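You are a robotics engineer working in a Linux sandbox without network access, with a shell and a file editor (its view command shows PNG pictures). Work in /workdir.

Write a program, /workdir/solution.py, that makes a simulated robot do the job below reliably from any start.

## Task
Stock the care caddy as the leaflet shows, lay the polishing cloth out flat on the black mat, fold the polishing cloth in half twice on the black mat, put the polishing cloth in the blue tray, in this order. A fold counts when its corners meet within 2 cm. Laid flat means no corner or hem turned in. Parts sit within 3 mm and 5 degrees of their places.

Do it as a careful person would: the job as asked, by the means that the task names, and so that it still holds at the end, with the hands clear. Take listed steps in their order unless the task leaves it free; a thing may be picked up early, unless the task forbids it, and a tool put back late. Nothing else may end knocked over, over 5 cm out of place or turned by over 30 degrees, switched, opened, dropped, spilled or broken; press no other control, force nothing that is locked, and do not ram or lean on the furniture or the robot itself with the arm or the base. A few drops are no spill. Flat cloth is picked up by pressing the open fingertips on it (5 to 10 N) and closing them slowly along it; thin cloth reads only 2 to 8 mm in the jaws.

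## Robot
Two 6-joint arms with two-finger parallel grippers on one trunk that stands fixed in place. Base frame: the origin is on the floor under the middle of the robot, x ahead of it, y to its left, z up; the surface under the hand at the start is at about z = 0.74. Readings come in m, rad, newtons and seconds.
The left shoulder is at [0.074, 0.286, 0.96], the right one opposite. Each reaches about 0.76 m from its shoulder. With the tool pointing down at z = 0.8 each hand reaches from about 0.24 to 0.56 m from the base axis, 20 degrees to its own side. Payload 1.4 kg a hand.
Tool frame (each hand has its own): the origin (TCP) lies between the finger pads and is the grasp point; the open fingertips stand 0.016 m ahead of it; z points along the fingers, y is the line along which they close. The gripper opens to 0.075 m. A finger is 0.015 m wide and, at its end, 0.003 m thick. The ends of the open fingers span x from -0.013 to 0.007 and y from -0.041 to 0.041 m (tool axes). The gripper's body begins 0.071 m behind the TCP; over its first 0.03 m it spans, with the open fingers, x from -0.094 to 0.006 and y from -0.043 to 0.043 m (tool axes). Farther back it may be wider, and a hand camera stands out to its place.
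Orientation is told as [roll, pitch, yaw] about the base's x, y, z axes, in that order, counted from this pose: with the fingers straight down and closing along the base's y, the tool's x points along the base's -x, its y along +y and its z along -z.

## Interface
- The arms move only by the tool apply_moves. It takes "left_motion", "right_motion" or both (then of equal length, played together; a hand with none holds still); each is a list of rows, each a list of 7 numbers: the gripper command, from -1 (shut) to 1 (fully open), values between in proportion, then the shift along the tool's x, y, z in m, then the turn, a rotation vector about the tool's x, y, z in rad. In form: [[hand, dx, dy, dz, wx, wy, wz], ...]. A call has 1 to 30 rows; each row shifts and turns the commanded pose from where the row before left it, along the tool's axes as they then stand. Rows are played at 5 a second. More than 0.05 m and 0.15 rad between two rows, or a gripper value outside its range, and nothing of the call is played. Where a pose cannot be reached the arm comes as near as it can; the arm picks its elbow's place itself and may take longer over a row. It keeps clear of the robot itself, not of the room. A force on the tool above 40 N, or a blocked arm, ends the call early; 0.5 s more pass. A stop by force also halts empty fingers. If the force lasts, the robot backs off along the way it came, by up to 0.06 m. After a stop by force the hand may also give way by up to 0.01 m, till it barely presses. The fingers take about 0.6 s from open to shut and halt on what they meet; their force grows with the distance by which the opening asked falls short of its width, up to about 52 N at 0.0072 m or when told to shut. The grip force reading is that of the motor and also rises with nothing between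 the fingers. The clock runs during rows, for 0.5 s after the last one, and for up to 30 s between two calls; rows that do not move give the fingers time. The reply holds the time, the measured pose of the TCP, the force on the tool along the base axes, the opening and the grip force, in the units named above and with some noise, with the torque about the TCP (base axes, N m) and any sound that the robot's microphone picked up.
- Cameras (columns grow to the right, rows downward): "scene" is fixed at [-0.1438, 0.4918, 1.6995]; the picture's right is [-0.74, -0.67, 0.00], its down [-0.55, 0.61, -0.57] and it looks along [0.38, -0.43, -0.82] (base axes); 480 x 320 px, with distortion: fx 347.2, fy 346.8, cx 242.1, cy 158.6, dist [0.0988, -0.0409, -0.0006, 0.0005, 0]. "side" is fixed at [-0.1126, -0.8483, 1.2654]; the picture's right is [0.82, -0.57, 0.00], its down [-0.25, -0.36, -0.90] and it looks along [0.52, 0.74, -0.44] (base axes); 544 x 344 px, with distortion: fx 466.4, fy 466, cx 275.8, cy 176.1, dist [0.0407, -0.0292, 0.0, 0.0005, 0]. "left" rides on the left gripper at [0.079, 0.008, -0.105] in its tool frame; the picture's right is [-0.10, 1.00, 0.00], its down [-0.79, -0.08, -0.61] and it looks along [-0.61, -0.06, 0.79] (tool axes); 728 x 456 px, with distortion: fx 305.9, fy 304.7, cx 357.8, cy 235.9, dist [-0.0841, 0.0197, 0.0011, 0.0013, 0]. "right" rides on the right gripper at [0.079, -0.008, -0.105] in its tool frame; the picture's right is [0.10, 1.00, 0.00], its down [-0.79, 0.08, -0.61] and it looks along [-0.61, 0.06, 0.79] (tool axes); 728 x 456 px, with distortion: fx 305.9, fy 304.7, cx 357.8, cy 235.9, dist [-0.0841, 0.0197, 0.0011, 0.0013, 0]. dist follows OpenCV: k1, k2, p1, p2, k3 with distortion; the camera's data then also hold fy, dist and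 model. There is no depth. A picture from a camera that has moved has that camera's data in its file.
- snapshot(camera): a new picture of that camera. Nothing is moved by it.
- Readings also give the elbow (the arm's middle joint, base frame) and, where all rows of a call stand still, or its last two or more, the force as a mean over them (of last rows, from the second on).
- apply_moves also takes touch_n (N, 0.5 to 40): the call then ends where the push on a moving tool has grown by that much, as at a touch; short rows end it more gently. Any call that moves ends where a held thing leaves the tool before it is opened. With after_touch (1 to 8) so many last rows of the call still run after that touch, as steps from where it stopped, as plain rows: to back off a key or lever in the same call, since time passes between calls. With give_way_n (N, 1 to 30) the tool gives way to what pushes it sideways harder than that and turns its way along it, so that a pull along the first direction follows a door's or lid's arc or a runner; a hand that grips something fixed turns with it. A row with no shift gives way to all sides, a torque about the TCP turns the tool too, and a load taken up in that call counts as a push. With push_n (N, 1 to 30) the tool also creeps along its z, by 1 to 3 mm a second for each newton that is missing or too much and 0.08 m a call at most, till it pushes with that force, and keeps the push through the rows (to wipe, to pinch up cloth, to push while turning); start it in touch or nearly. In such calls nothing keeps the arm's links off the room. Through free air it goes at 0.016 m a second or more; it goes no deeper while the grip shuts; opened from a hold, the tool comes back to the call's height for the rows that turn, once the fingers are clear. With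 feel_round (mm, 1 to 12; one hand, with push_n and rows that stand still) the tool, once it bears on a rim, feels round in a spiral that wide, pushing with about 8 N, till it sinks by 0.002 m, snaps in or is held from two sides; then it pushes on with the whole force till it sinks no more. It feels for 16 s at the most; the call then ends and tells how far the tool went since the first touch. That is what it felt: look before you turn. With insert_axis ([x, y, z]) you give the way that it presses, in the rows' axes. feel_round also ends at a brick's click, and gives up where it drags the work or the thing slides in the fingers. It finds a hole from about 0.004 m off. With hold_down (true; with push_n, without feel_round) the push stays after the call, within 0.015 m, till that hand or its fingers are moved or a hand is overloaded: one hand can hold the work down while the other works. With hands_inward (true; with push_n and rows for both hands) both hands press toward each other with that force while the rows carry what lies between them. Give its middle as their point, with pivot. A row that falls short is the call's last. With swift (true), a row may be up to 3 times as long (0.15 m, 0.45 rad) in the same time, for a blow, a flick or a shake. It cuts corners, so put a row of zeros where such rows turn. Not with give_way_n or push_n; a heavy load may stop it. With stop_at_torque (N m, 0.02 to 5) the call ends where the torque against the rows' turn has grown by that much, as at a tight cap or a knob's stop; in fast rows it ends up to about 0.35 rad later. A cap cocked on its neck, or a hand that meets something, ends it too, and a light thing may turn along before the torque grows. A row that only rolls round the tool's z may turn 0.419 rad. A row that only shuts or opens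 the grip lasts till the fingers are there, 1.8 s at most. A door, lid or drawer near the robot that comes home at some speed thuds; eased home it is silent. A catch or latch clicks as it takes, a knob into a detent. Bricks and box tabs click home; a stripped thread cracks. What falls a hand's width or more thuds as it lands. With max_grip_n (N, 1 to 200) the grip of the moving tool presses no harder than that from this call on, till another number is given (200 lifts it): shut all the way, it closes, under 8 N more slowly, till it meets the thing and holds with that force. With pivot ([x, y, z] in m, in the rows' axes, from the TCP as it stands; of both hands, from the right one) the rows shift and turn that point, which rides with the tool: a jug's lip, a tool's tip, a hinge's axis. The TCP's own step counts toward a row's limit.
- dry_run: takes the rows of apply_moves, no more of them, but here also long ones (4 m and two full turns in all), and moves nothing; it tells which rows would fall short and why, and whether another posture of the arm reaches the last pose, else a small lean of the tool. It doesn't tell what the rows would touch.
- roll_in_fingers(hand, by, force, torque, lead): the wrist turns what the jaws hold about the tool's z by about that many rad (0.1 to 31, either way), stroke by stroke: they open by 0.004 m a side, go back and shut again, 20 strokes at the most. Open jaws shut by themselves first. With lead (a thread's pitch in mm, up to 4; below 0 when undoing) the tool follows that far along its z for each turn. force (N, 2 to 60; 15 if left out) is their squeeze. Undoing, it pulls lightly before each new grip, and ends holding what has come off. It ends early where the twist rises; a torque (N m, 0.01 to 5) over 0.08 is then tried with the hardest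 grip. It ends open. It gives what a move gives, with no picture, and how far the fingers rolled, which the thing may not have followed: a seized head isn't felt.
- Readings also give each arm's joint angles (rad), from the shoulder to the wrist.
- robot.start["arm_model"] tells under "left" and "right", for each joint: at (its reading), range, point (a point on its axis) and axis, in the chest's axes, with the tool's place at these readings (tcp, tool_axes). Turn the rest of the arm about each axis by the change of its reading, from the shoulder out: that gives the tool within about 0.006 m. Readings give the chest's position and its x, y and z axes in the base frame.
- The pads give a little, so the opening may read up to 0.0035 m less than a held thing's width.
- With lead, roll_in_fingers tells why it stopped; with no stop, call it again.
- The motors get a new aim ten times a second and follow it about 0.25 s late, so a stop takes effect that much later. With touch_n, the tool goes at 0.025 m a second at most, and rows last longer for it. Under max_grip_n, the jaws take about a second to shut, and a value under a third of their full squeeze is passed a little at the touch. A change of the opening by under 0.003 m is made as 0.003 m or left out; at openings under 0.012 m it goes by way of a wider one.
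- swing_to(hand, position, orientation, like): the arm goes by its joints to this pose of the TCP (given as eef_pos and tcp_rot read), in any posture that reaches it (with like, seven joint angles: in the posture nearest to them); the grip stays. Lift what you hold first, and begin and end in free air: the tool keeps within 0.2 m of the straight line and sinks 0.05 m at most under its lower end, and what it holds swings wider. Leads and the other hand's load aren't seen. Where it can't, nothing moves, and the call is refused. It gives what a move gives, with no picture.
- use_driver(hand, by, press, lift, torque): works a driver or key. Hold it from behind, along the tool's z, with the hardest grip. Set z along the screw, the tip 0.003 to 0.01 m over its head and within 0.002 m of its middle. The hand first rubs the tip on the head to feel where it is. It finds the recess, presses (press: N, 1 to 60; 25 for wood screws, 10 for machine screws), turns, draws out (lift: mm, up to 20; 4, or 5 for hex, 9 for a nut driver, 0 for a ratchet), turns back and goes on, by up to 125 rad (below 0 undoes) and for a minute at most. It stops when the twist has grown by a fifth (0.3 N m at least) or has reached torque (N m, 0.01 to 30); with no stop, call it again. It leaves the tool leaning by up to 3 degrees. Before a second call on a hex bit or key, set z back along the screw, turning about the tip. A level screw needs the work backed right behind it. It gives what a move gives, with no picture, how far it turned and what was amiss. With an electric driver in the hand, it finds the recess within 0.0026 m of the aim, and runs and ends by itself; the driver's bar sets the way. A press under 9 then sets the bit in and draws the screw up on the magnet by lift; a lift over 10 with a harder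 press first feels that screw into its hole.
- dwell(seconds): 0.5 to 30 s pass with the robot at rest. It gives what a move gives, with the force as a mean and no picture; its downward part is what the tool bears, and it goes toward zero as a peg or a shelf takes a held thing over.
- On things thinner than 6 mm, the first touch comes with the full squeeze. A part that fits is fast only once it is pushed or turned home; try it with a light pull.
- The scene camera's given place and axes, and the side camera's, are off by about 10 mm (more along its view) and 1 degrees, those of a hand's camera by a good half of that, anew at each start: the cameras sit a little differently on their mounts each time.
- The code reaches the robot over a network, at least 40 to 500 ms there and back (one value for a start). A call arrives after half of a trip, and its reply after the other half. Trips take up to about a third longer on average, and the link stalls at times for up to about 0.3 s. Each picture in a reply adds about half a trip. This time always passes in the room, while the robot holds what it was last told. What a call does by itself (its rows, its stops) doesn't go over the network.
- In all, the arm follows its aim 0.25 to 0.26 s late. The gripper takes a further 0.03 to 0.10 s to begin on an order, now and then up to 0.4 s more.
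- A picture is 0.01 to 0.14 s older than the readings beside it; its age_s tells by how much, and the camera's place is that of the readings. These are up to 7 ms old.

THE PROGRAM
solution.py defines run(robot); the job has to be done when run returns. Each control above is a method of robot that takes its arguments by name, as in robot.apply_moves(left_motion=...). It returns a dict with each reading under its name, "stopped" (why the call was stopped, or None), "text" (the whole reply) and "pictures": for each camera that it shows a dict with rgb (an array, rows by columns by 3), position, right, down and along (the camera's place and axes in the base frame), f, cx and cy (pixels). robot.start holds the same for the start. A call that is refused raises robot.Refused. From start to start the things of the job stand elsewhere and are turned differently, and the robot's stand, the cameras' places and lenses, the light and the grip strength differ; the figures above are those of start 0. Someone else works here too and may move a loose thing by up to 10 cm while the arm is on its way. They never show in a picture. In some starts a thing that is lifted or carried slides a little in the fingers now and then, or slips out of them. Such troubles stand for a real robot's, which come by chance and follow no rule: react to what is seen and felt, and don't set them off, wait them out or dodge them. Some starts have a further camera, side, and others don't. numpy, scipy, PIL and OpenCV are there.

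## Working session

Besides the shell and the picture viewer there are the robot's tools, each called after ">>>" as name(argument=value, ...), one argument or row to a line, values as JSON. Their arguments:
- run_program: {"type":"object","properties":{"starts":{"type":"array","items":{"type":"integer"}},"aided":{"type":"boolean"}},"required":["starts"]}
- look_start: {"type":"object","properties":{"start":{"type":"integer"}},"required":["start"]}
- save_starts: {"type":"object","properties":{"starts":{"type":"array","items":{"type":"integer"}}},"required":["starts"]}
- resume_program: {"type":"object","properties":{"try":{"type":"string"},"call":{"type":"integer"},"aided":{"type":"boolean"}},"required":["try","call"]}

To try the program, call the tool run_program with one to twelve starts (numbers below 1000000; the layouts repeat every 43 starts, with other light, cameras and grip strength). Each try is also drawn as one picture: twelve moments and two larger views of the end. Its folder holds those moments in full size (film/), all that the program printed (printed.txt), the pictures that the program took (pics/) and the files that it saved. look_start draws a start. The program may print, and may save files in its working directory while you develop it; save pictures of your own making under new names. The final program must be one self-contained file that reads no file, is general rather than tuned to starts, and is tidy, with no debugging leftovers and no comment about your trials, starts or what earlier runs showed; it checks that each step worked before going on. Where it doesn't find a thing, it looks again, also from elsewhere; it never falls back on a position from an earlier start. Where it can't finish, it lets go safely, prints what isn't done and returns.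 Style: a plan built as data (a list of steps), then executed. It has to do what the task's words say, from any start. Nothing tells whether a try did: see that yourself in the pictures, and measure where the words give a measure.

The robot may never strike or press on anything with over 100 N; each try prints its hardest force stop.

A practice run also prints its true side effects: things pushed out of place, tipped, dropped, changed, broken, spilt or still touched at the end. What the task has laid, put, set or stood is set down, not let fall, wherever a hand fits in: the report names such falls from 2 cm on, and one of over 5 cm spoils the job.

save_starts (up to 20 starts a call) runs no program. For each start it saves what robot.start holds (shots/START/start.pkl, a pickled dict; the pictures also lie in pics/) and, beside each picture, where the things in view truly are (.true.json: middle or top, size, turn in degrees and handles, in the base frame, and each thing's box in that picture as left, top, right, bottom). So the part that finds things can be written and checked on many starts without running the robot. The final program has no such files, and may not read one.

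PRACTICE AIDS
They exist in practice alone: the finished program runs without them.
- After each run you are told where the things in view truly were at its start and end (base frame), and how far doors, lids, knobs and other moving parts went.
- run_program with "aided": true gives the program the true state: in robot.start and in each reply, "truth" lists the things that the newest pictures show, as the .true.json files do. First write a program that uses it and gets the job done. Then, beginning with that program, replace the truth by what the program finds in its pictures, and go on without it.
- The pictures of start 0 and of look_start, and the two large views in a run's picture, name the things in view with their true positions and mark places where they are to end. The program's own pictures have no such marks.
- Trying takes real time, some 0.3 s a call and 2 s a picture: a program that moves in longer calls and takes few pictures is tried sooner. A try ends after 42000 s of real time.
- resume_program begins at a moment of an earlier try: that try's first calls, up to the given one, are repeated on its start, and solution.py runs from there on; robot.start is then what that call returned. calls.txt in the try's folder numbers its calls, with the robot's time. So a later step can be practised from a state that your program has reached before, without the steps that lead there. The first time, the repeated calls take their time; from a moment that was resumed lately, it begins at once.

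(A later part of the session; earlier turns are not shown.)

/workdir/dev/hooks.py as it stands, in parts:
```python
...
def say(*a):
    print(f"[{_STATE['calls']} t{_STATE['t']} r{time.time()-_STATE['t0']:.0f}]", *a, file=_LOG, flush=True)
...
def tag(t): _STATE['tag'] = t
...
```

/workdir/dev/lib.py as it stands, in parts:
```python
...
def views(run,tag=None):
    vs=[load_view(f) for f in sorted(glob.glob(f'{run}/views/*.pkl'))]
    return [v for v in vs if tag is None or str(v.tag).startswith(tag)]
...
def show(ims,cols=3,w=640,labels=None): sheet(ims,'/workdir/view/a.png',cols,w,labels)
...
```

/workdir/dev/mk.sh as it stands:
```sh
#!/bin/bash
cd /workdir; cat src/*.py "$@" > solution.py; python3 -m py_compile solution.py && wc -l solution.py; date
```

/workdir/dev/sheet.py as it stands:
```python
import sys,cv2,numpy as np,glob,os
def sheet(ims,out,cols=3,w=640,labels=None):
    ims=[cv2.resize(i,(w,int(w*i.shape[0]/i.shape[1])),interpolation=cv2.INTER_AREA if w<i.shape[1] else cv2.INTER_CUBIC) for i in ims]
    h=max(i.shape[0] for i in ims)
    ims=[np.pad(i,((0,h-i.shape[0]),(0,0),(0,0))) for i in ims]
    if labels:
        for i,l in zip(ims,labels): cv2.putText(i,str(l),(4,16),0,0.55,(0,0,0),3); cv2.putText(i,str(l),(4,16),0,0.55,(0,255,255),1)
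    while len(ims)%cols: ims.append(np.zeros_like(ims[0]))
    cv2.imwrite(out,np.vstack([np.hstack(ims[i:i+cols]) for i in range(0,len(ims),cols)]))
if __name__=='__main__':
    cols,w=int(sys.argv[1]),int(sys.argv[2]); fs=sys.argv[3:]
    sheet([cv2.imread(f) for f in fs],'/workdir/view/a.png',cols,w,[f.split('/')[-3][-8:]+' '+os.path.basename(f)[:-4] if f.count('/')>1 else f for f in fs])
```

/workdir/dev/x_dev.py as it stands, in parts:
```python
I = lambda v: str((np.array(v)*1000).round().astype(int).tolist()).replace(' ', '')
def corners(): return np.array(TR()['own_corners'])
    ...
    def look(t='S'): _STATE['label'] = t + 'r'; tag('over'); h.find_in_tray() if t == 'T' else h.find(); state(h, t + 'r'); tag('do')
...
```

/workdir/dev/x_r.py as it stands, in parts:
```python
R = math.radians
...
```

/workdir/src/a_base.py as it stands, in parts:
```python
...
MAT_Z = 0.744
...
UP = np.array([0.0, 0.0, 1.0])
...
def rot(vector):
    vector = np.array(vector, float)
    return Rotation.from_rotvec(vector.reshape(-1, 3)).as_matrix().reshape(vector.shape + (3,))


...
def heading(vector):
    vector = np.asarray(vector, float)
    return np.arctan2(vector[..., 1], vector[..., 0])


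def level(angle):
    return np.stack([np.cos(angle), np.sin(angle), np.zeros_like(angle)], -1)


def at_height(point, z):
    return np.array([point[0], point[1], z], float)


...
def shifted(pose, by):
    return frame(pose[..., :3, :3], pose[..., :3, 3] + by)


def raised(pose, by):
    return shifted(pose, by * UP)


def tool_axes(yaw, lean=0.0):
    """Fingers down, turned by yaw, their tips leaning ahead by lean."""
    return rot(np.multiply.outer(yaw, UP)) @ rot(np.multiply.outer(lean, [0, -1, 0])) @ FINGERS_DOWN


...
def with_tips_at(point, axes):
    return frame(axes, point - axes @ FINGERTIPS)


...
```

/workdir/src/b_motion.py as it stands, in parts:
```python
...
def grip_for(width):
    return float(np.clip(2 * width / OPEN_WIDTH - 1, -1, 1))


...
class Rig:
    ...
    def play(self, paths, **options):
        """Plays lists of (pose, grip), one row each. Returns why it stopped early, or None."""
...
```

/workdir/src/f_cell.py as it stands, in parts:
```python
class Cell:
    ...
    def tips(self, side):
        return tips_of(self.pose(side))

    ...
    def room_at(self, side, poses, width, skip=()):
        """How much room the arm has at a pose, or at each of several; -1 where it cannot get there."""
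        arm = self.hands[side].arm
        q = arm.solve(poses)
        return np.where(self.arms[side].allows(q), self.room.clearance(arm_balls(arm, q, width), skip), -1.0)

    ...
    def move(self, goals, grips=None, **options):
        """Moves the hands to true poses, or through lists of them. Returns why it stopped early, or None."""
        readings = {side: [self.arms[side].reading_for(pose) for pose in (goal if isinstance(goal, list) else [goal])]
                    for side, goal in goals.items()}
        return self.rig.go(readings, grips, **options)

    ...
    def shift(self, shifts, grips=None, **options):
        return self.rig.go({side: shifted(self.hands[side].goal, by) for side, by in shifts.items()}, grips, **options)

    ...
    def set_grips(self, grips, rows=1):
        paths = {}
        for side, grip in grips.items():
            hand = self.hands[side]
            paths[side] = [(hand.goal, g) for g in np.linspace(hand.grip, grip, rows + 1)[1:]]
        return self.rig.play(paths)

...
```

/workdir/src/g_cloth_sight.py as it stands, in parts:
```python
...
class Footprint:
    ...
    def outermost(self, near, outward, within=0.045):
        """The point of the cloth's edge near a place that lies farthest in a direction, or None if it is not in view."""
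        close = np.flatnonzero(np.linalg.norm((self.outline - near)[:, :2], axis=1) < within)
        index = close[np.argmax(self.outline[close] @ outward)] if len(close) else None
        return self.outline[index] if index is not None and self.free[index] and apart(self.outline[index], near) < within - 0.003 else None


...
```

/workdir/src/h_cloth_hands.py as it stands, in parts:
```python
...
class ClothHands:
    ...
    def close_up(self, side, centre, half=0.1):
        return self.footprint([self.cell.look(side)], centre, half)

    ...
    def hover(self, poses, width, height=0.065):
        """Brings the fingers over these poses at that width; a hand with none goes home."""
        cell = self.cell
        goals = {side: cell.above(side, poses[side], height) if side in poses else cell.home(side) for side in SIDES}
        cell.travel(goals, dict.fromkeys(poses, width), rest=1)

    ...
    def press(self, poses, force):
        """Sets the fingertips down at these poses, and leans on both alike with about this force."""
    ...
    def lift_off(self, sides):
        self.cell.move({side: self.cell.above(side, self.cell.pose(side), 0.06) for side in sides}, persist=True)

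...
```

```bash
cd /workdir; cat > dev/t.py <<'EOF'
from lib import *
for s,c in ((0,258),(3,207),(4,258),(5,145),(8,167),(9,216),(10,176),(12,296),(14,142),(14,300),(16,159)):
    d=pickle.load(open(f'runs/118_start{s}/ck/{c}.pkl','rb')); k=np.array(d['truth']['polishing cloth']['own_corners'])
    o=np.argsort(k[:,1]); print(s, *[f"{i}:{((k[i]-[k[:,0].mean(),k[:,1].mean(),0.744])*1000).round().astype(int).tolist()}" for i in o])
EOF
./py dev/t.py; cat src/k_spreading.py
```

```text
0 1:[-10, -144, 1] 2:[3, -141, 7] 0:[5, 142, 2] 3:[3, 144, 11]
3 2:[-61, -142, 1] 3:[-3, -132, 9] 1:[31, 129, 2] 0:[32, 145, 17]
4 3:[-5, -142, 7] 0:[-1, -139, 9] 1:[4, 139, 1] 2:[2, 143, 1]
5 0:[4, -140, 5] 3:[6, -140, 6] 1:[-16, 132, 1] 2:[5, 147, 3]
8 0:[0, -142, 1] 1:[-24, -141, 1] 3:[12, 140, 10] 2:[11, 142, 3]
9 2:[13, -150, 1] 3:[11, -135, 3] 1:[-2, 138, 2] 0:[-22, 146, 7]
10 0:[11, -140, 7] 3:[8, -139, 13] 1:[-17, 132, 1] 2:[-2, 146, 10]
12 1:[-25, -141, 13] 2:[5, -139, 18] 0:[10, 137, 1] 3:[12, 144, 6]
14 2:[3, -144, 4] 3:[2, -137, 8] 1:[-3, 140, 1] 0:[-2, 140, 10]
14 3:[0, -142, 11] 2:[2, -140, 1] 0:[-4, 137, 22] 1:[2, 145, 10]
16 1:[7, -144, 7] 2:[3, -142, 1] 0:[2, 143, 1] 3:[-11, 144, 1]


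class Spreading(ClothHands):
    """Laying the cloth out flat: hanging it up and laying it down till it is open, then seeing to its corners."""

    SIDE_LENGTH, HANG = 0.283, 0.265
    CORNER_HANDS = ("right", "right", "left", "left")

    def __init__(self, cell):
        super().__init__(cell)
        self.luck = np.random.default_rng(0)
        self.spent, self.tried, self.areas, self.passed = [], [], [], set()

    def best_place(self):
        """Where on the mat the middle of the open cloth is easiest to reach."""
        return np.clip([0.42, 0.0, MAT_Z], self.middle - [0.028, 0.02, 0], self.middle + [0.028, 0.02, 0])

    def doubtful(self, quad):
        """The corners that may be turned in."""
        return [i for i in np.argsort(-quad.blunt) if quad.missing[i] > 0.018 or i not in self.passed and max(quad.blunt[i], 0.6 * quad.missing[i]) > 0.0055]

    def is_flat(self):
        quad = self.quad
        return (self.seen.area > 0.078 and self.on_mat() and not self.doubtful(quad) and quad.sides.min() > 0.274 and quad.dent < 0.009
                and abs(quad.yaw) < 0.25 and apart(quad.middle, self.best_place()) < 0.05)

    def grasp(self, tip):
        return Grasp(self.on_ground(tip.point + self.DEPTH * tip.inward), tip.inward, tip.point)

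    def aim(self, side, tip):
        """How far a close picture shows a tip of the cloth from where it was seen."""
        cloth = self.close_up(side, tip)
        if np.min(np.linalg.norm((cloth.outline - tip)[:, :2], axis=1), initial=1) > 0.022:
            raise Hindered("the cloth is not where it was seen")
        return min([(near.point - tip) * [1, 1, 0] for near in cloth.tips() if apart(near.point, tip) < 0.025], key=np.linalg.norm, default=0.0)

    def take(self, team):
        """Pinches with each hand, and once more with one that missed."""
        self.hover({track.side: track.poses[0] for track in team}, self.WIDTH)
        for deeper in (0.0, 0.008):
            held = self.pinch({track.side: shifted(track.poses[0], self.aim(track.side, track.grasp.tip) + deeper * track.grasp.inward)
                               for track in team})
            team = [track for track in team if track.side not in held]
            if not team:
                return
            self.cell.move({track.side: self.cell.above(track.side, track.poses[0], 0.065) for track in team},
                           {track.side: grip_for(self.WIDTH) for track in team}, rest=2)
        raise Hindered("the cloth did not come up in the fingers")

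    def stretch(self):
        """Draws the hands apart till the cloth is taut between them; returns their distance."""
        def spread():
            return apart(self.cell.tips("left"), self.cell.tips("right"))

        asked = spread()
        while asked < 0.44 and all(self.holds(side) for side in SIDES):
            stopped = self.cell.shift({side: [0, hand.sign * 0.012, 0] for side, hand in self.hands.items()}, speed=0.1)
            asked += 0.024
            pull = (self.hands["right"].force[1] - self.hands["left"].force[1]) / 2
            if stopped or (asked - spread() > 0.015 and pull > 2.3) or asked - spread() > 0.035:
                return spread() - 0.006 - 0.002 * max(pull - 2, 0)
        return spread()

    @staticmethod
    def descent(start, end, hang):
        """Points from which a hanging cloth lands with its tail at start, and is drawn out and dragged on to end."""
        along, length = unit((end - start) * [1, 1, 0]), apart(start, end)
        profile = [(0.0, 1.08), (0.04, 0.92), (0.2, 0.76), (0.55, 0.5), (0.88, 0.25), (1.04, 0.13)]
        points = [at_height(start + min(run * hang, length - 0.03) * along, MAT_Z + rise * hang) for run, rise in profile]
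        return points + [at_height(end - 0.008 * along, MAT_Z + 0.018), end]

    def laying(self, side, width, way):
        """One hand's stations as both lay down a cloth held this wide, away from the robot (way 1) or toward it."""
        end = self.best_place() + [0.125 * way, self.hands[side].sign * width / 2, 0.001]
        start = np.array([max(self.middle[0] - 0.26, 0.215) if way > 0 else self.middle[0] + 0.2, *end[1:]])
        return [(point, 1.0) for point in self.descent(start, end, self.HANG)]

    def hanging_teams(self, pair, width):
        """Teams that take the cloth by a left and a right place, turn it square and lay it down as it trails."""
        edge, low = pair[0].point - pair[1].point, (pair[0].point + pair[1].point) / 2
        swing = wrap(math.pi / 2 - heading(edge))
        options = [self.options(side, grasp.point, heading(grasp.inward))[:9] for side, grasp in zip(SIDES, pair)]
        trailing = np.cross(unit(edge), self.seen.middle - low)[2]
        teams = []
        for way in (1, -1) if abs(swing) < 2.1 else ():
            tracks = {}
            for side, grasp, choices in zip(SIDES, pair, options):
                sign, laying = self.hands[side].sign, self.laying(side, width, way)
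                top = np.array([min(laying[0][0][0], 0.55), self.best_place()[1], 1.07])
                stations = [(at_height(low + share * (top - low), low[2] + share ** 0.6 * (top[2] - low[2]))
                             + sign * (0.5 - 0.04 * share) * rot(share * swing * UP) @ edge, share) for share in (0.15, 0.4, 0.7, 1.0)]
                askew = wrap(heading(grasp.inward) - heading(-sign * edge))
                tracks[side] = [self.track(side, grasp, option, stations + laying, swing + np.clip(askew, -1, 1) - askew) for option in choices]
            teams += [(cost + 0.3 * abs(swing) + np.clip(-60 * way * trailing, 0, 3), team) for cost, team in self.teams(tracks)]
        return teams

    def hang(self, first, second, width):
        """Takes the cloth up taut between both hands, and lays it down on the mat."""
        cell = self.cell
        team = self.pick([team for pair in ((first, second), (second, first)) for team in self.hanging_teams(pair, width) if team[0] < 3.5])
        yield
        self.take(team)
        self.carry({track.side: track.poses[1:5] for track in team}, 0.2)
        width, way = self.stretch(), np.sign(team[0].poses[-1][0, 3] - self.middle[0])
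        poses = {track.side: self.along(track.side, self.laying(track.side, width, way), heading(track.poses[0][:3, 1]) - math.pi / 2 + track.turn, 0, 0)
                 for track in team}
        if None in poses.values() or not cell.can(poses, 0.0):
            poses = {track.side: track.poses[5:] for track in team}
        self.carry(poses, 0.15)
        self.spent = [cell.tips(side) for side in SIDES]
        self.let_go({track.side: track.inward() for track in team})

    def drape(self, grasp, hang=0.37):
        """Hangs the cloth from one place and draws it out across the mat."""
        teams = []
        for side in SIDES:
            options, tracks = self.options(side, grasp.point, heading(grasp.inward))[:4], []
            for direction in np.radians([-90, -115, -70, 90, 115, 70]):
                along, turn = level(direction), wrap(direction + math.pi - heading(grasp.inward))
                end = self.middle + 0.004 * UP + 0.4 * hang * along + [np.clip(0.41 - self.middle[0], -0.05, 0.05), 0, 0]
                descent = self.descent(end - 1.2 * hang * along, end, hang)
                tail = np.array([at_height(point, MAT_Z + 0.01) for point in descent[:3]])
                snags = sum(thing.distance(tail).min() < 0.03 for thing in self.cell.room.things.values())
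                stations = [(at_height(grasp.point + share * (descent[0] - grasp.point), grasp.point[2] + share ** 0.5 * hang), share)
                            for share in (0.1, 0.35, 0.65)] + [(point, 1.0) for point in descent]
                tracks += [self.track(side, grasp, (cost + (1.1 - part) * abs(turn) + snags + abs(along[0]) / 2, yaw, lean), stations, part * turn)
                           for cost, yaw, lean in options for part in (1.0, 0.5)]
            teams += self.teams({side: tracks})
        track, = self.pick(teams)
        yield
        self.take([track])
        self.carry({track.side: track.poses[1:]}, 0.2)
        self.spent = []
        self.let_go({track.side: track.inward()})

    def beside(self, tip):
        """A grasp some way along the longer straight edge that runs from a tip, or None if it has no such edge."""
        run, way = max((self.seen.straight_run(tip.index, way), way) for way in (-1, 1))
        index = tip.index + way * min(run - 12, 110)
        inward = np.cross(UP, unit(self.seen.at(index + 10) - self.seen.at(index - 10)))
        return Grasp(self.on_ground(self.seen.at(index) + 0.016 * inward), unit(inward + tip.inward), tip.point) if run > 70 else None

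    def liftings(self):
        """Ways to take the cloth up and lay it down again, as (promise, action, its grasps)."""
        cloth = self.seen
        tips = cloth.tips()
        stuck = len(self.areas) > 3 and max(self.areas[-3:]) < min(max(self.areas[:-3]) + 0.003, 0.06)
        rim = [Tip(cloth.at(i), np.cross(UP, unit(cloth.at(i + 15) - cloth.at(i - 15))), i, 0.03) for i in range(0, len(cloth.outline), 90)]
        heaped = self.cell.ground(cloth.middle) < MAT_Z
        found = [((0.6 if stuck else 0.1) * tip.chance * (0.1 if heaped and tip.inward[0] < -0.1 else 1), self.drape, [self.grasp(tip)])
                 for tip in tips + rim]
        for first, second in () if heaped else itertools.combinations(tips, 2):
            length = apart(first.point, second.point)
            if 0.15 < length <= 0.31:
                found.append((cloth.hem_chance(first, second), self.hang, [self.grasp(first), self.grasp(second), 0.24]))
            for end, corner in ((first, second), (second, first)) if length > 0.29 and cloth.area < 0.06 else ():
                if self.beside(corner):
                    found.append((0.4 * corner.chance, self.hang, [self.grasp(end), self.beside(corner), 0.3]))
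        return found

    def freshness(self, grasps):
        """Less than 1 for places at which the cloth was last held, or could not be taken."""
        used = [sum(apart(grasp.point, point) < 0.05 for point in self.spent) for grasp in grasps if isinstance(grasp, Grasp)]
        return 0.8 ** sum(used) * 0.3 ** min(used)

    def pull_corners(self, ends):
        """Presses each hand on a corner and draws it out; ends tells where each lies, its way inward and where it belongs."""
        def team_for(tips, inset=0.018):
            return self.pick(self.teams({side: self.strokes(side, at_height(tips[side] + inset * inward, MAT_Z), at_height(goal + inset * inward, MAT_Z))
                                         for side, (_, inward, goal) in ends.items()}), 0.0)

        self.hover({track.side: track.poses[0] for track in team_for({side: end[0] for side, end in ends.items()})}, 0.05, 0.08)
        self.slide(team_for({side: self.tip_in(self.close_up(side, tip), tip, -inward) for side, (tip, inward, _) in ends.items()}))

    def tauten(self, quad):
        """Draws out both diagonals, and with that moves the cloth toward its best place."""
        off = self.best_place() - quad.middle
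        middle, yaw = quad.middle + off * min(1.0, 0.04 / np.linalg.norm(off)), quad.yaw - np.clip(quad.yaw, -0.2, 0.2)
        outwards = level(yaw + np.radians([-135, -45, 45, 135]))
        goals, tips = middle + (self.SIDE_LENGTH / math.sqrt(2) + 0.006) * outwards, quad.corners
        for diagonal in sorted([(0, 2), (1, 3)], key=lambda pair: apart(*quad.corners[list(pair)])):
            self.pull_corners({self.CORNER_HANDS[i]: (tips[i], -outwards[i], goals[i]) for i in diagonal})
            tips = middle + (quad.corners - quad.middle) @ rot((quad.yaw - yaw) * UP)

    def inspect(self, side, corner, inward):
        """A corner's tip and how blunt it is, as seen from over the cloth, from where one that only stands up looks whole."""
        spot = corner + 0.075 * inward
        poses = [with_tips_at(spot, tool_axes(yaw, lean)) for _, yaw, lean in self.options(side, spot, heading(inward) + math.pi / 2) if level(yaw) @ inward < 0.3]
        track, = self.pick(self.teams({side: [Track(side, Grasp(spot, inward), 0.0, [pose]) for pose in poses]}), OPEN_WIDTH)
        self.hover({side: track.poses[0]}, OPEN_WIDTH, 0.075)
        cloth = self.close_up(side, corner)
        tip = self.tip_in(cloth, corner + 0.01 * inward, -inward, 0.05)
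        edge = cloth.outline[np.linalg.norm(cloth.outline - tip, axis=1) < 0.05]
        say('   blunt', round(1000 * cloth.bluntness(tip, inward), 1))
        return at_height(edge[(edge - tip) @ inward < 0.005].mean(axis=0), MAT_Z), cloth.bluntness(tip, inward)

    def skim(self, side, start, end, inward, rise):
        """Feels for the cloth at start, and passes the shut fingertips to end this high above it."""
        cell, hand = self.cell, self.hands[side]
        track, = self.pick(self.teams({side: self.strokes(side, start, end, heading(inward) + math.pi / 2)}), 0.0)
        self.hover({side: track.poses[0]}, 0.0, 0.035)
        self.touch({side: track.poses[0]}, 3.0)
        height = hand.pose[2, 3] + rise
        cell.shift({side: (rise + 0.003) * UP})
        for share in [0.0] + [1 / 7] * 7:
            cell.shift({side: share * (end - start) + 0.8 * (height - hand.pose[2, 3]) * UP}, speed=0.08)
        self.lift_off([side])

    def turn_out(self, quad, i):
        """Looks closely at a corner, and brushes it open if it is turned over."""
        side, corner, inward = self.CORNER_HANDS[i], at_height(quad.corners[i], MAT_Z), quad.inwards[i]
        for rise in (0.003, 0.0015, None):
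            tip, blunt = self.inspect(side, corner, inward)
            if blunt < 0.0065 and quad.missing[i] < 0.018 or blunt < 0.005:
                return self.passed.add(i)
            if rise:
                self.skim(side, tip + (max(blunt, quad.missing[i]) + 0.022) * inward, tip - (quad.missing[i] + 0.022) * inward, inward, rise)

    def scrape(self, quad, side):
        """Draws one side of the cloth out over the mat's edge and back, which strips out whatever is tucked under it."""
        ends = [i for i in range(4) if self.CORNER_HANDS[i] == side]
        out, hem = np.array([0.0, self.hands[side].sign, 0.0]), quad.corners[ends].mean(axis=0)
        tucked = np.clip(max(1.5 * quad.missing[ends].max(), self.SIDE_LENGTH - quad.sides[1::2].min()), 0.025, 0.06)
        run = MAT_HALF[1] - np.min((quad.corners[ends] - self.middle) @ out) + tucked + 0.012
        self.drag([side], hem - max(tucked + 0.025, run + (hem - self.middle) @ out - MAT_HALF[1] + 0.012) * out, run * out)
        self.drag([other_side(side)], 2 * quad.middle - hem + (run + 0.03) * out, -(run + (quad.middle - self.middle) @ out) * out)

    def remedies(self, quad):
        """What may be done for a nearly flat cloth without lifting it, best first."""
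        if self.seen.area < 0.062 or quad.fill < 0.86 or quad.missing.max() > 0.04 or abs(quad.yaw) > 0.4:
            return []
        turned = self.doubtful(quad)
        sides = sorted(SIDES, key=lambda side: -sum(quad.blunt[i] for i in range(4) if self.CORNER_HANDS[i] == side))
        narrow = quad.sides[1::2].min() < 0.268 and quad.size[0] > 0.265 or quad.dent > 0.009 and quad.sides.min() > 0.268
        hems = [(self.scrape, side) for side in sides if narrow]
        if self.seen.area < 0.072 or quad.sides.min() < 0.24:
            return hems
        corners = [(self.turn_out, i) for i in turned] + [(self.scrape, self.CORNER_HANDS[i]) for i in turned]
        first = corners + [(self.tauten,)] if quad.sides.min() > 0.265 else [(self.tauten,)] + corners
        return first + hems + first

    def dress(self):
        """Does the next of these that has not been tried since the cloth was laid; false if none is left."""
        remedies = self.remedies(self.quad)
        for place, remedy in enumerate(remedies):
            if self.tried.count(remedy) < remedies[:place + 1].count(remedy):
                self.tried.append(remedy)
                say('  act', remedy[0].__name__, remedy[1:])
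                remedy[0](self.quad, *remedy[1:])
                return True
        return False

    def lift(self):
        """Takes the cloth up and lays it down again, in the most promising way that the hands can go."""
        self.areas.append(self.seen.area)
        chosen = sorted(((promise * self.freshness(grasps) * self.luck.uniform(0.8, 1.2), action, grasps)
                         for promise, action, grasps in self.liftings()), key=lambda choice: -choice[0])
        for promise, action, grasps in chosen[:14]:
            moves = action(*grasps)
            try:
                next(moves)
            except Hindered:
                say('  no plan', action.__name__, round(promise, 2)); continue
            say('  act', action.__name__, round(promise, 2), [label(g) for g in grasps])
            self.spent += [grasp.point for grasp in grasps[:2]]
            self.tried, self.passed = [], set()
            return next(moves, None)
        raise Trouble("the polishing cloth lies where the hands cannot take it")

    def spread(self):
        if not self.dress():
            self.lift()
```

```bash
cd /workdir; for r in 013 014 015 016 017 018 020; do echo == $r; grep -h "variant\|pinched\|held.*corner-tips" runs/${r}_start8/log.txt | cut -c1-150 | awk 'NR==1||NR>3'; done; for r in 127 128; do cut -c1-220 runs/${r}_start4/log.txt | tail -8; done; ls runs/017_start8/views | tr '\n' ' '
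```

```text
== 013
[81 t0 r654] variant A
[91 t154.1 r698]    pinched left w 0.0021 corner-tips [1 0] [[3.0, 19.0, -3.0], [-17.0, -235.0, 17.0]]
[91 t154.1 r698]    pinched right w 0.0028 corner-tips [0 3] [[2.0, -0.0, 12.0], [-235.0, 7.0, -31.0]]
[97 t159.9 r745]    held left w 0.0021 corner-tips [1 2] [[-14.0, 7.0, 2.0], [7.0, 41.0, -6.0]]
[97 t159.9 r745]    held right w 0.0025 corner-tips [0 3] [[-13.0, -10.0, 10.0], [-18.0, -9.0, -10.0]]
== 014
[81 t0 r1] variant E1
[96 t158.2 r68]    pinched left w 0.0016 corner-tips [1 0] [[10.0, 0.0, 10.0], [-14.0, -219.0, 22.0]]
[96 t158.2 r68]    pinched right w 0.0016 corner-tips [0 1] [[-15.0, 6.0, 15.0], [9.0, 225.0, 3.0]]
[102 t163.5 r104]    held left w 0.0016 corner-tips [1 2] [[17.0, 1.0, 5.0], [-5.0, 23.0, -5.0]]
[102 t163.5 r104]    held right w 0.0016 corner-tips [0 3] [[-13.0, -0.0, 18.0], [-5.0, -33.0, -5.0]]
== 015
[81 t0 r1] variant E2
[96 t158.5 r93]    pinched left w 0.0016 corner-tips [1 0] [[-1.0, 8.0, -34.0], [-9.0, -180.0, -19.0]]
[96 t158.5 r93]    pinched right w 0.0016 corner-tips [0 1] [[1.0, -15.0, -22.0], [9.0, 173.0, -37.0]]
[102 t164.0 r136]    held left w 0.0016 corner-tips [1 2] [[-10.0, -7.0, -9.0], [-2.0, 62.0, -7.0]]
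[102 t164.0 r136]    held right w 0.0016 corner-tips [0 3] [[6.0, -10.0, 9.0], [-10.0, -50.0, -3.0]]
== 016
[81 t0 r1] variant E3
[96 t158.7 r96]    pinched left w 0.0016 corner-tips [1 0] [[-10.0, 3.0, 17.0], [-25.0, -228.0, 21.0]]
[96 t158.7 r96]    pinched right w 0.0016 corner-tips [0 1] [[-10.0, 5.0, 17.0], [5.0, 236.0, 13.0]]
[102 t164.2 r135]    held left w 0.0016 corner-tips [1 2] [[2.0, 3.0, 19.0], [-12.0, 21.0, -5.0]]
[102 t164.2 r135]    held right w 0.0016 corner-tips [0 3] [[-9.0, 2.0, 20.0], [-14.0, -18.0, -7.0]]
== 017
[81 t0 r1] variant B
[91 t152.9 r56]    pinched left w 0.0023 corner-tips [1 2] [[1.0, 3.0, -7.0], [-238.0, 27.0, -30.0]]
[91 t152.9 r56]    pinched right w 0.0018 corner-tips [0 3] [[12.0, 0.0, -13.0], [-229.0, 22.0, -31.0]]
[97 t158.4 r100]    held left w 0.0023 corner-tips [1 2] [[3.0, 7.0, -7.0], [12.0, 14.0, -13.0]]
[97 t158.4 r100]    held right w 0.0021 corner-tips [3 0] [[9.0, 7.0, -7.0], [12.0, -4.0, -6.0]]
== 018
[81 t0 r1] variant B2
[91 t157.8 r100]    pinched left w 0.0016 corner-tips [1 2] [[0.0, 1.0, 10.0], [-252.0, 32.0, -31.0]]
[91 t157.8 r100]    pinched right w 0.0069 corner-tips [0 3] [[1.0, 7.0, 6.0], [-235.0, 17.0, -29.0]]
[97 t163.3 r143]    held left w 0.0016 corner-tips [1 2] [[1.0, -5.0, 4.0], [-7.0, 21.0, -10.0]]
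[97 t163.3 r143]    held right w 0.0069 corner-tips [0 3] [[0.0, 3.0, 10.0], [14.0, -4.0, -5.0]]
== 020
[81 t0 r1] variant G
[272 t359.3 r63]    ST shut 0:[68,236,-1] 1:[57,-32,-9] 2:[60,-37,-11] 3:[64,243,-4] w [2,75]
[274 t362.3 r84]    ST top 0:[67,114,-68] 1:[60,-10,-27] 2:[90,-101,-77] 3:[62,122,-71] w [2,75]
[276 t365.3 r107]    ST placed 0:[66,12,-7] 1:[62,-23,2] 2:[101,-113,-13] 3:[62,17,-9] w [2,75]
[276 t365.3 r107]    rolls [0, 0, -10, -25, -25, -20, -15, -10, -6, -8, 0]
[278 t371.9 r170]    ST open 0:[64,2,-6] 1:[66,-29,6] 2:[112,-117,-10] 3:[60,6,-7] w [44,75]
[281 t375.0 r196]    ST wiped 0:[58,38,-5] 1:[56,6,5] 2:[100,-84,-10] 3:[54,42,-7] w [44,75]
[285 t380.4 r221] STATE Gr open 0.3 area 0.0240 sides [216,132,136,218] fill 0.746 dent 70 yaw -9 box [178,181] mat 0 MEET {10:32,21:101,30:6,31:37} z [6,16,1,4]
[285 t380.4 r221] END
[272 t359.1 r76]    ST shut 0:[65,230,-1] 1:[53,-30,-9] 2:[52,-37,-11] 3:[60,237,-3] w [2,75]
[274 t362.3 r99]    ST top 0:[62,113,-90] 1:[56,-18,-21] 2:[90,-70,-100] 3:[57,120,-92] w [2,75]
[276 t365.4 r129]    ST placed 0:[63,9,-9] 1:[53,-30,-6] 2:[82,-122,-11] 3:[59,13,-11] w [2,75]
[276 t365.4 r129]    rolls [0, 0, -10, -25, -20, -15, -10, -10, -6, -3, 0]
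[278 t367.4 r149]    ST open 0:[62,1,-6] 1:[60,-38,1] 2:[85,-129,-8] 3:[58,6,-7] w [44,75]
[281 t370.6 r175]    ST wiped 0:[53,38,-5] 1:[50,0,2] 2:[78,-91,-8] 3:[49,43,-7] w [44,75]
[285 t376.1 r193] STATE Gr open 0.28 area 0.0228 sides [178,112,149,185] fill 0.765 dent 57 yaw -9 box [182,164] mat 0 MEET {10:37,21:98,30:5,31:41} z [5,14,3,4]
[285 t376.1 r193] END
082_left.pkl 083_right.pkl 085_left.pkl 086_right.pkl 090_left.pkl 091_right.pkl 093_left.pkl 094_right.pkl 096_left.pkl 097_right.pkl 100_left.pkl 101_right.pkl 103_left.pkl 104_right.pkl 
```

```bash
cd /workdir; cat > dev/t.py <<'EOF'
from lib import *
ims=[];labs=[]
for r in ('014','016','017','018'):
    for f in sorted(glob.glob(f'runs/{r}_start8/views/*.pkl')):
        d=pickle.load(open(f,'rb'))
        if d.get('tag') in ('x pinched','x top','x held'):
            im=cv2.imdecode(d['png'],1) if 'png' in d else d['rgb']
            im=im[...,::-1]
            ims.append(np.ascontiguousarray(im[::-1,::-1][170:400,255:485])); labs.append(f"{r} {d['tag']}")
show(ims,6,270,labs)
EOF
./py dev/t.py
```

```text
(no output)
```

View /workdir/view/a.png

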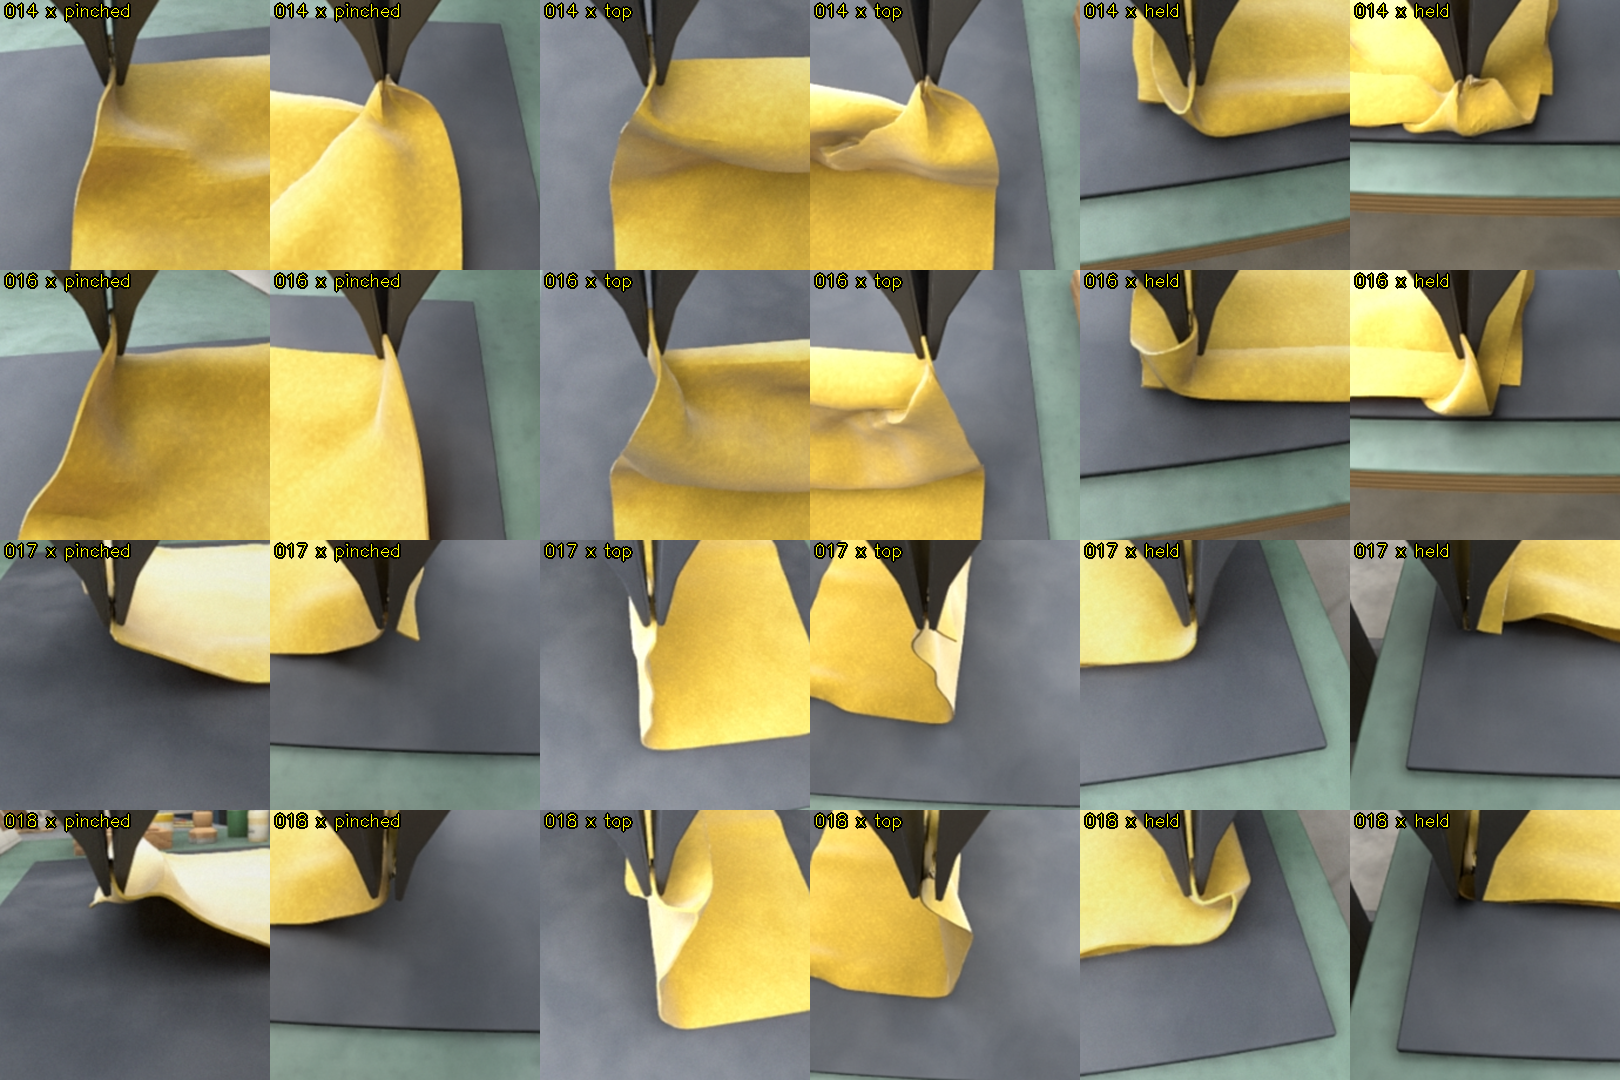

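```bash
cd /workdir; cat >> dev/x_r.py <<'EOF'
def facing(point, inward, turn, roll, lean):
    return with_tips_at(point, rot(np.multiply.outer(-np.asarray(roll), np.cross(UP, inward))) @ tool_axes(heading(inward) + turn, lean))
def edge1(h, ci, bite, W=40, g=10, F=7.0, roll=2, keep=0.0, stages=(0.55, 0.25), rise=0, lean=None):
    """edge pinch across the near or far hem at corner ci"""
    cell, quad = h.cell, h.quad; side = h.CORNER_HANDS[ci]; hand = h.hands[side]; name = f'{ci} b{bite} W{W} g{g}'; bite, W, g = bite/1000, W/1000, g/1000
    ahead = level(quad.yaw); along = -hand.sign*np.cross(UP, ahead); way = 1 if ci in (0, 3) else -1; inward = way*ahead; B = np.array([inward, along, UP])
    corner = at_height(quad.corners[ci], MAT_Z)
    def pose_for(corner, roll, lean): return facing(corner + (g + 0.0025)*along + (bite + 0.0025 - W/2)*inward, ahead, -hand.sign*math.pi/2, way*R(roll), lean)
    lean = next(l for l in np.radians([0, 8, 16, 24, 32]) if min(cell.room_at(side, raised(pose_for(corner, r, l), z), W) for r in (roll, roll - rise) for z in (0, 0.04)) > 0.002) if lean is None else R(lean)
    h.hover({side: pose_for(corner, roll, lean)}, W, 0.06)
    cloth = h.close_up(side, corner, 0.12); seen = cloth.corner(corner, quad.inwards[ci]); tip = cloth.outermost(corner, -quad.inwards[ci])
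    say('EDGE', name, 'lean', round(math.degrees(lean)), 'seen', None if seen is None else I(B @ (seen - corner)), 'tip', None if tip is None else I(B @ (tip - corner)))
    corner = at_height(tip if tip is not None else corner, MAT_Z); pose = pose_for(corner, roll, lean); k0 = corners(); i = np.argmin(np.linalg.norm(k0 - corner, axis=1))
    h.press({side: pose}, F); g0 = hand.goal; t0 = cell.tips(side); tag('st ' + name); cell.look(side); last = W
    for share in stages + (0,):
        ws = np.linspace(last, share*W, max(2, round((last - share*W)/0.006)) + 1)[1:]; last = share*W
        cell.rig.play({side: [(shifted(g0, keep*(W - w)/2*inward), grip_for(w)) for w in ws]})
        tag(f'st {share}'); cell.look(side); say('   w', I(hand.width*10), f'corner {i}', I(B @ (corners()[i] - k0[i])), 'tips', I(B @ (cell.tips(side) - t0)), 'F', hand.force)
    cell.move({side: raised(pose, 0.025)}, speed=0.1, persist=True); tag('st up'); cell.look(side); say('   up', I(B @ (corners()[i] - k0[i] - cell.tips(side) + t0)), 'w', I(hand.width*10))
    cell.move({side: raised(pose, 0.008)}, speed=0.1, persist=True); cell.set_grips({side: grip_for(0.02)}, 2); cell.shift({side: -0.03*inward}, speed=0.08); h.lift_off([side]); tag('do')
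EOF
echo "133 118_start5 123 look();edge1(h,3,32);edge1(h,0,25);edge1(h,2,19);edge1(h,1,13);look('F')" >> dev/resume.txt; dev/mk.sh dev/hooks.py dev/x_dev.py dev/x_r.py
cat > dev/ff.py <<'EOF'
"""ff.py run_start ... : tight crops round the fingertips of the stage views"""
from lib import *
ims=[];labs=[]; S=int(os.environ.get('S',90))
for r in sys.argv[1:]:
    vs=sorted(views(f'runs/{r}',''),key=lambda v:int(v.name.split('_')[0]))
    for v in vs:
        if str(v.tag).startswith('st') and v.tag[3:] not in os.environ.get('X','').split():
            ims.append(v.rgb[::-1,::-1,::-1][258-S:258+S,370-S:370+S].copy()); labs.append(f"{r[:3]} {v.tag[3:]}")
show(ims,int(os.environ.get('C',5)),int(os.environ.get('W',260)),labs)
EOF
```

```text
2924 solution.py
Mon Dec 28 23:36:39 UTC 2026
```

>>> resume_program(
  try="118_start5",
  call=123,
  aided=true,
)

```text
start 5: the program ran to its end; ended at 367 s after 88 calls; force stops 0; side effects: none; picture: runs/133_start5/film.png
truly, at the start (base frame, m): floor oil bottle middle [0.219, -0.456, 0.79], turned -174.0 degrees; beeswax jar middle [0.288, -0.432, 0.76], turned 9.0 degrees; felt buffer middle [0.3, -0.551, 0.764], turned -9.0 degrees; light stain pot middle [0.24, -0.352, 0.763], turned -49.0 degrees; dark stain pot middle [0.279, -0.297, 0.763], turned -172.0 degrees; polishing cloth middle [0.47, 0.301, 0.76], its own corners [[0.431, 0.285, 0.741], [0.487, 0.192, 0.741], [0.421, 0.252, 0.747], [0.538, 0.385, 0.743]], 22% lying open; black mat top [0.353, -0.07, 0.744], turned -90.0 degrees; tray top [0.283, 0.285, 0.744], turned -92.0 degrees; care caddy middle [0.423, -0.395, 0.753], turned -90.0 degrees; blue tray middle [0.283, 0.285, 0.75], turned -92.0 degrees; leaflet middle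 [0.679, -0.193, 0.873], turned -100.0 degrees
truly, at the end (base frame, m): floor oil bottle middle [0.219, -0.456, 0.79], turned -174.0 degrees; beeswax jar middle [0.288, -0.432, 0.76], turned 9.0 degrees; felt buffer middle [0.3, -0.551, 0.764], turned -9.0 degrees; light stain pot middle [0.24, -0.352, 0.763], turned -49.0 degrees; dark stain pot middle [0.279, -0.297, 0.763], turned -172.0 degrees; polishing cloth middle [0.378, -0.046, 0.746], its own corners [[0.224, -0.176, 0.745], [0.255, 0.109, 0.745], [0.521, 0.08, 0.745], [0.506, -0.202, 0.745]], 98% lying open; black mat top [0.353, -0.07, 0.744], turned -90.0 degrees; tray top [0.283, 0.285, 0.744], turned -92.0 degrees; care caddy middle [0.423, -0.395, 0.753], turned -90.0 degrees; blue tray middle [0.283, 0.285, 0.75], turned -92.0 degrees
```

```bash
cd /workdir; cut -c1-260 runs/133_start5/log.txt; C=5 W=270 ./py dev/ff.py 133_start5
```

```text
[126 t233.5 r11] STATE Sr open 0.99 area 0.0807 sides [286,286,279,281] fill 0.969 dent 3 yaw -1 off [7,-1] miss [0,3,1,2] blunt [3,4,3,2] true [-13,7,9,-6] z [1,1,1,1]
[128 t239.6 r19] EDGE 3 b32 W40 g10 lean 0 seen [-4,3,0] tip [-3,3,3]
[138 t252.9 r77]    w 218 corner 1 [6,2,1] tips [2,-1,0] F [ 0.   -0.62  9.77]
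[140 t255.7 r96]    w 104 corner 1 [16,2,0] tips [5,-1,0] F [-0.32 -0.02  9.14]
[142 t258.2 r113]    w 22 corner 1 [19,2,0] tips [5,-1,0] F [-0.84 -0.05  9.51]
[144 t260.2 r125]    up [15,3,-1] w 22
[150 t272.1 r162] EDGE 0 b25 W40 g10 lean 0 seen [-10,3,0] tip [-3,-3,3]
[158 t283.2 r212]    w 230 corner 0 [7,0,3] tips [4,-1,0] F [-2.24  1.19 20.26]
[160 t285.7 r231]    w 92 corner 0 [17,1,2] tips [7,-1,0] F [-1.46  1.62 18.52]
[162 t288.2 r248]    w 22 corner 0 [19,0,2] tips [7,-1,0] F [-1.72  1.32 18.59]
[164 t290.2 r260]    up [12,1,1] w 22
[170 t302.2 r295] EDGE 2 b19 W40 g10 lean 24 seen None tip [34,2,3]
[177 t312.5 r362]    w 224 corner 2 [-11,7,0] tips [-4,3,0] F [-1.52  0.61  4.31]
[179 t319.6 r402]    w 104 corner 2 [-2,9,0] tips [-5,4,0] F [-1.12  0.66  4.14]
[181 t322.1 r420]    w 20 corner 2 [-1,9,0] tips [-5,5,1] F [-1.03  0.34  4.85]
[183 t324.2 r434]    up [4,2,-2] w 20
[189 t336.3 r476] EDGE 1 b13 W40 g10 lean 0 seen None tip [33,-1,3]
[197 t347.0 r508]    w 217 corner 3 [-6,0,-1] tips [3,-1,0] F [-2.23 -0.02  7.32]
[199 t349.7 r519]    w 92 corner 3 [-6,0,-1] tips [-1,-2,1] F [-2.2  -0.56  7.05]
[201 t352.1 r529]    w 0 corner 3 [-8,1,-1] tips [-3,-1,1] F [-0.68  0.08  8.08]
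[202 t354.4 r535]    note apply_moves {} {'stopped': 'stopped in row 2 (right hand): the held thing left the tool; the commanded pose is now the measured one', 'stopped in row 2 (right hand)': 'the held thing left the tool; the commanded pose is now the measur
[204 t355.6 r538]    up [-10,-1,-19] w 0
[211 t365.3 r556] STATE Fr open 0.98 area 0.0808 sides [289,284,275,285] fill 0.952 dent 2 yaw -5 box [288,295] mat 1 MEET {} z [1,1,1,1]
[211 t365.3 r556] END
```

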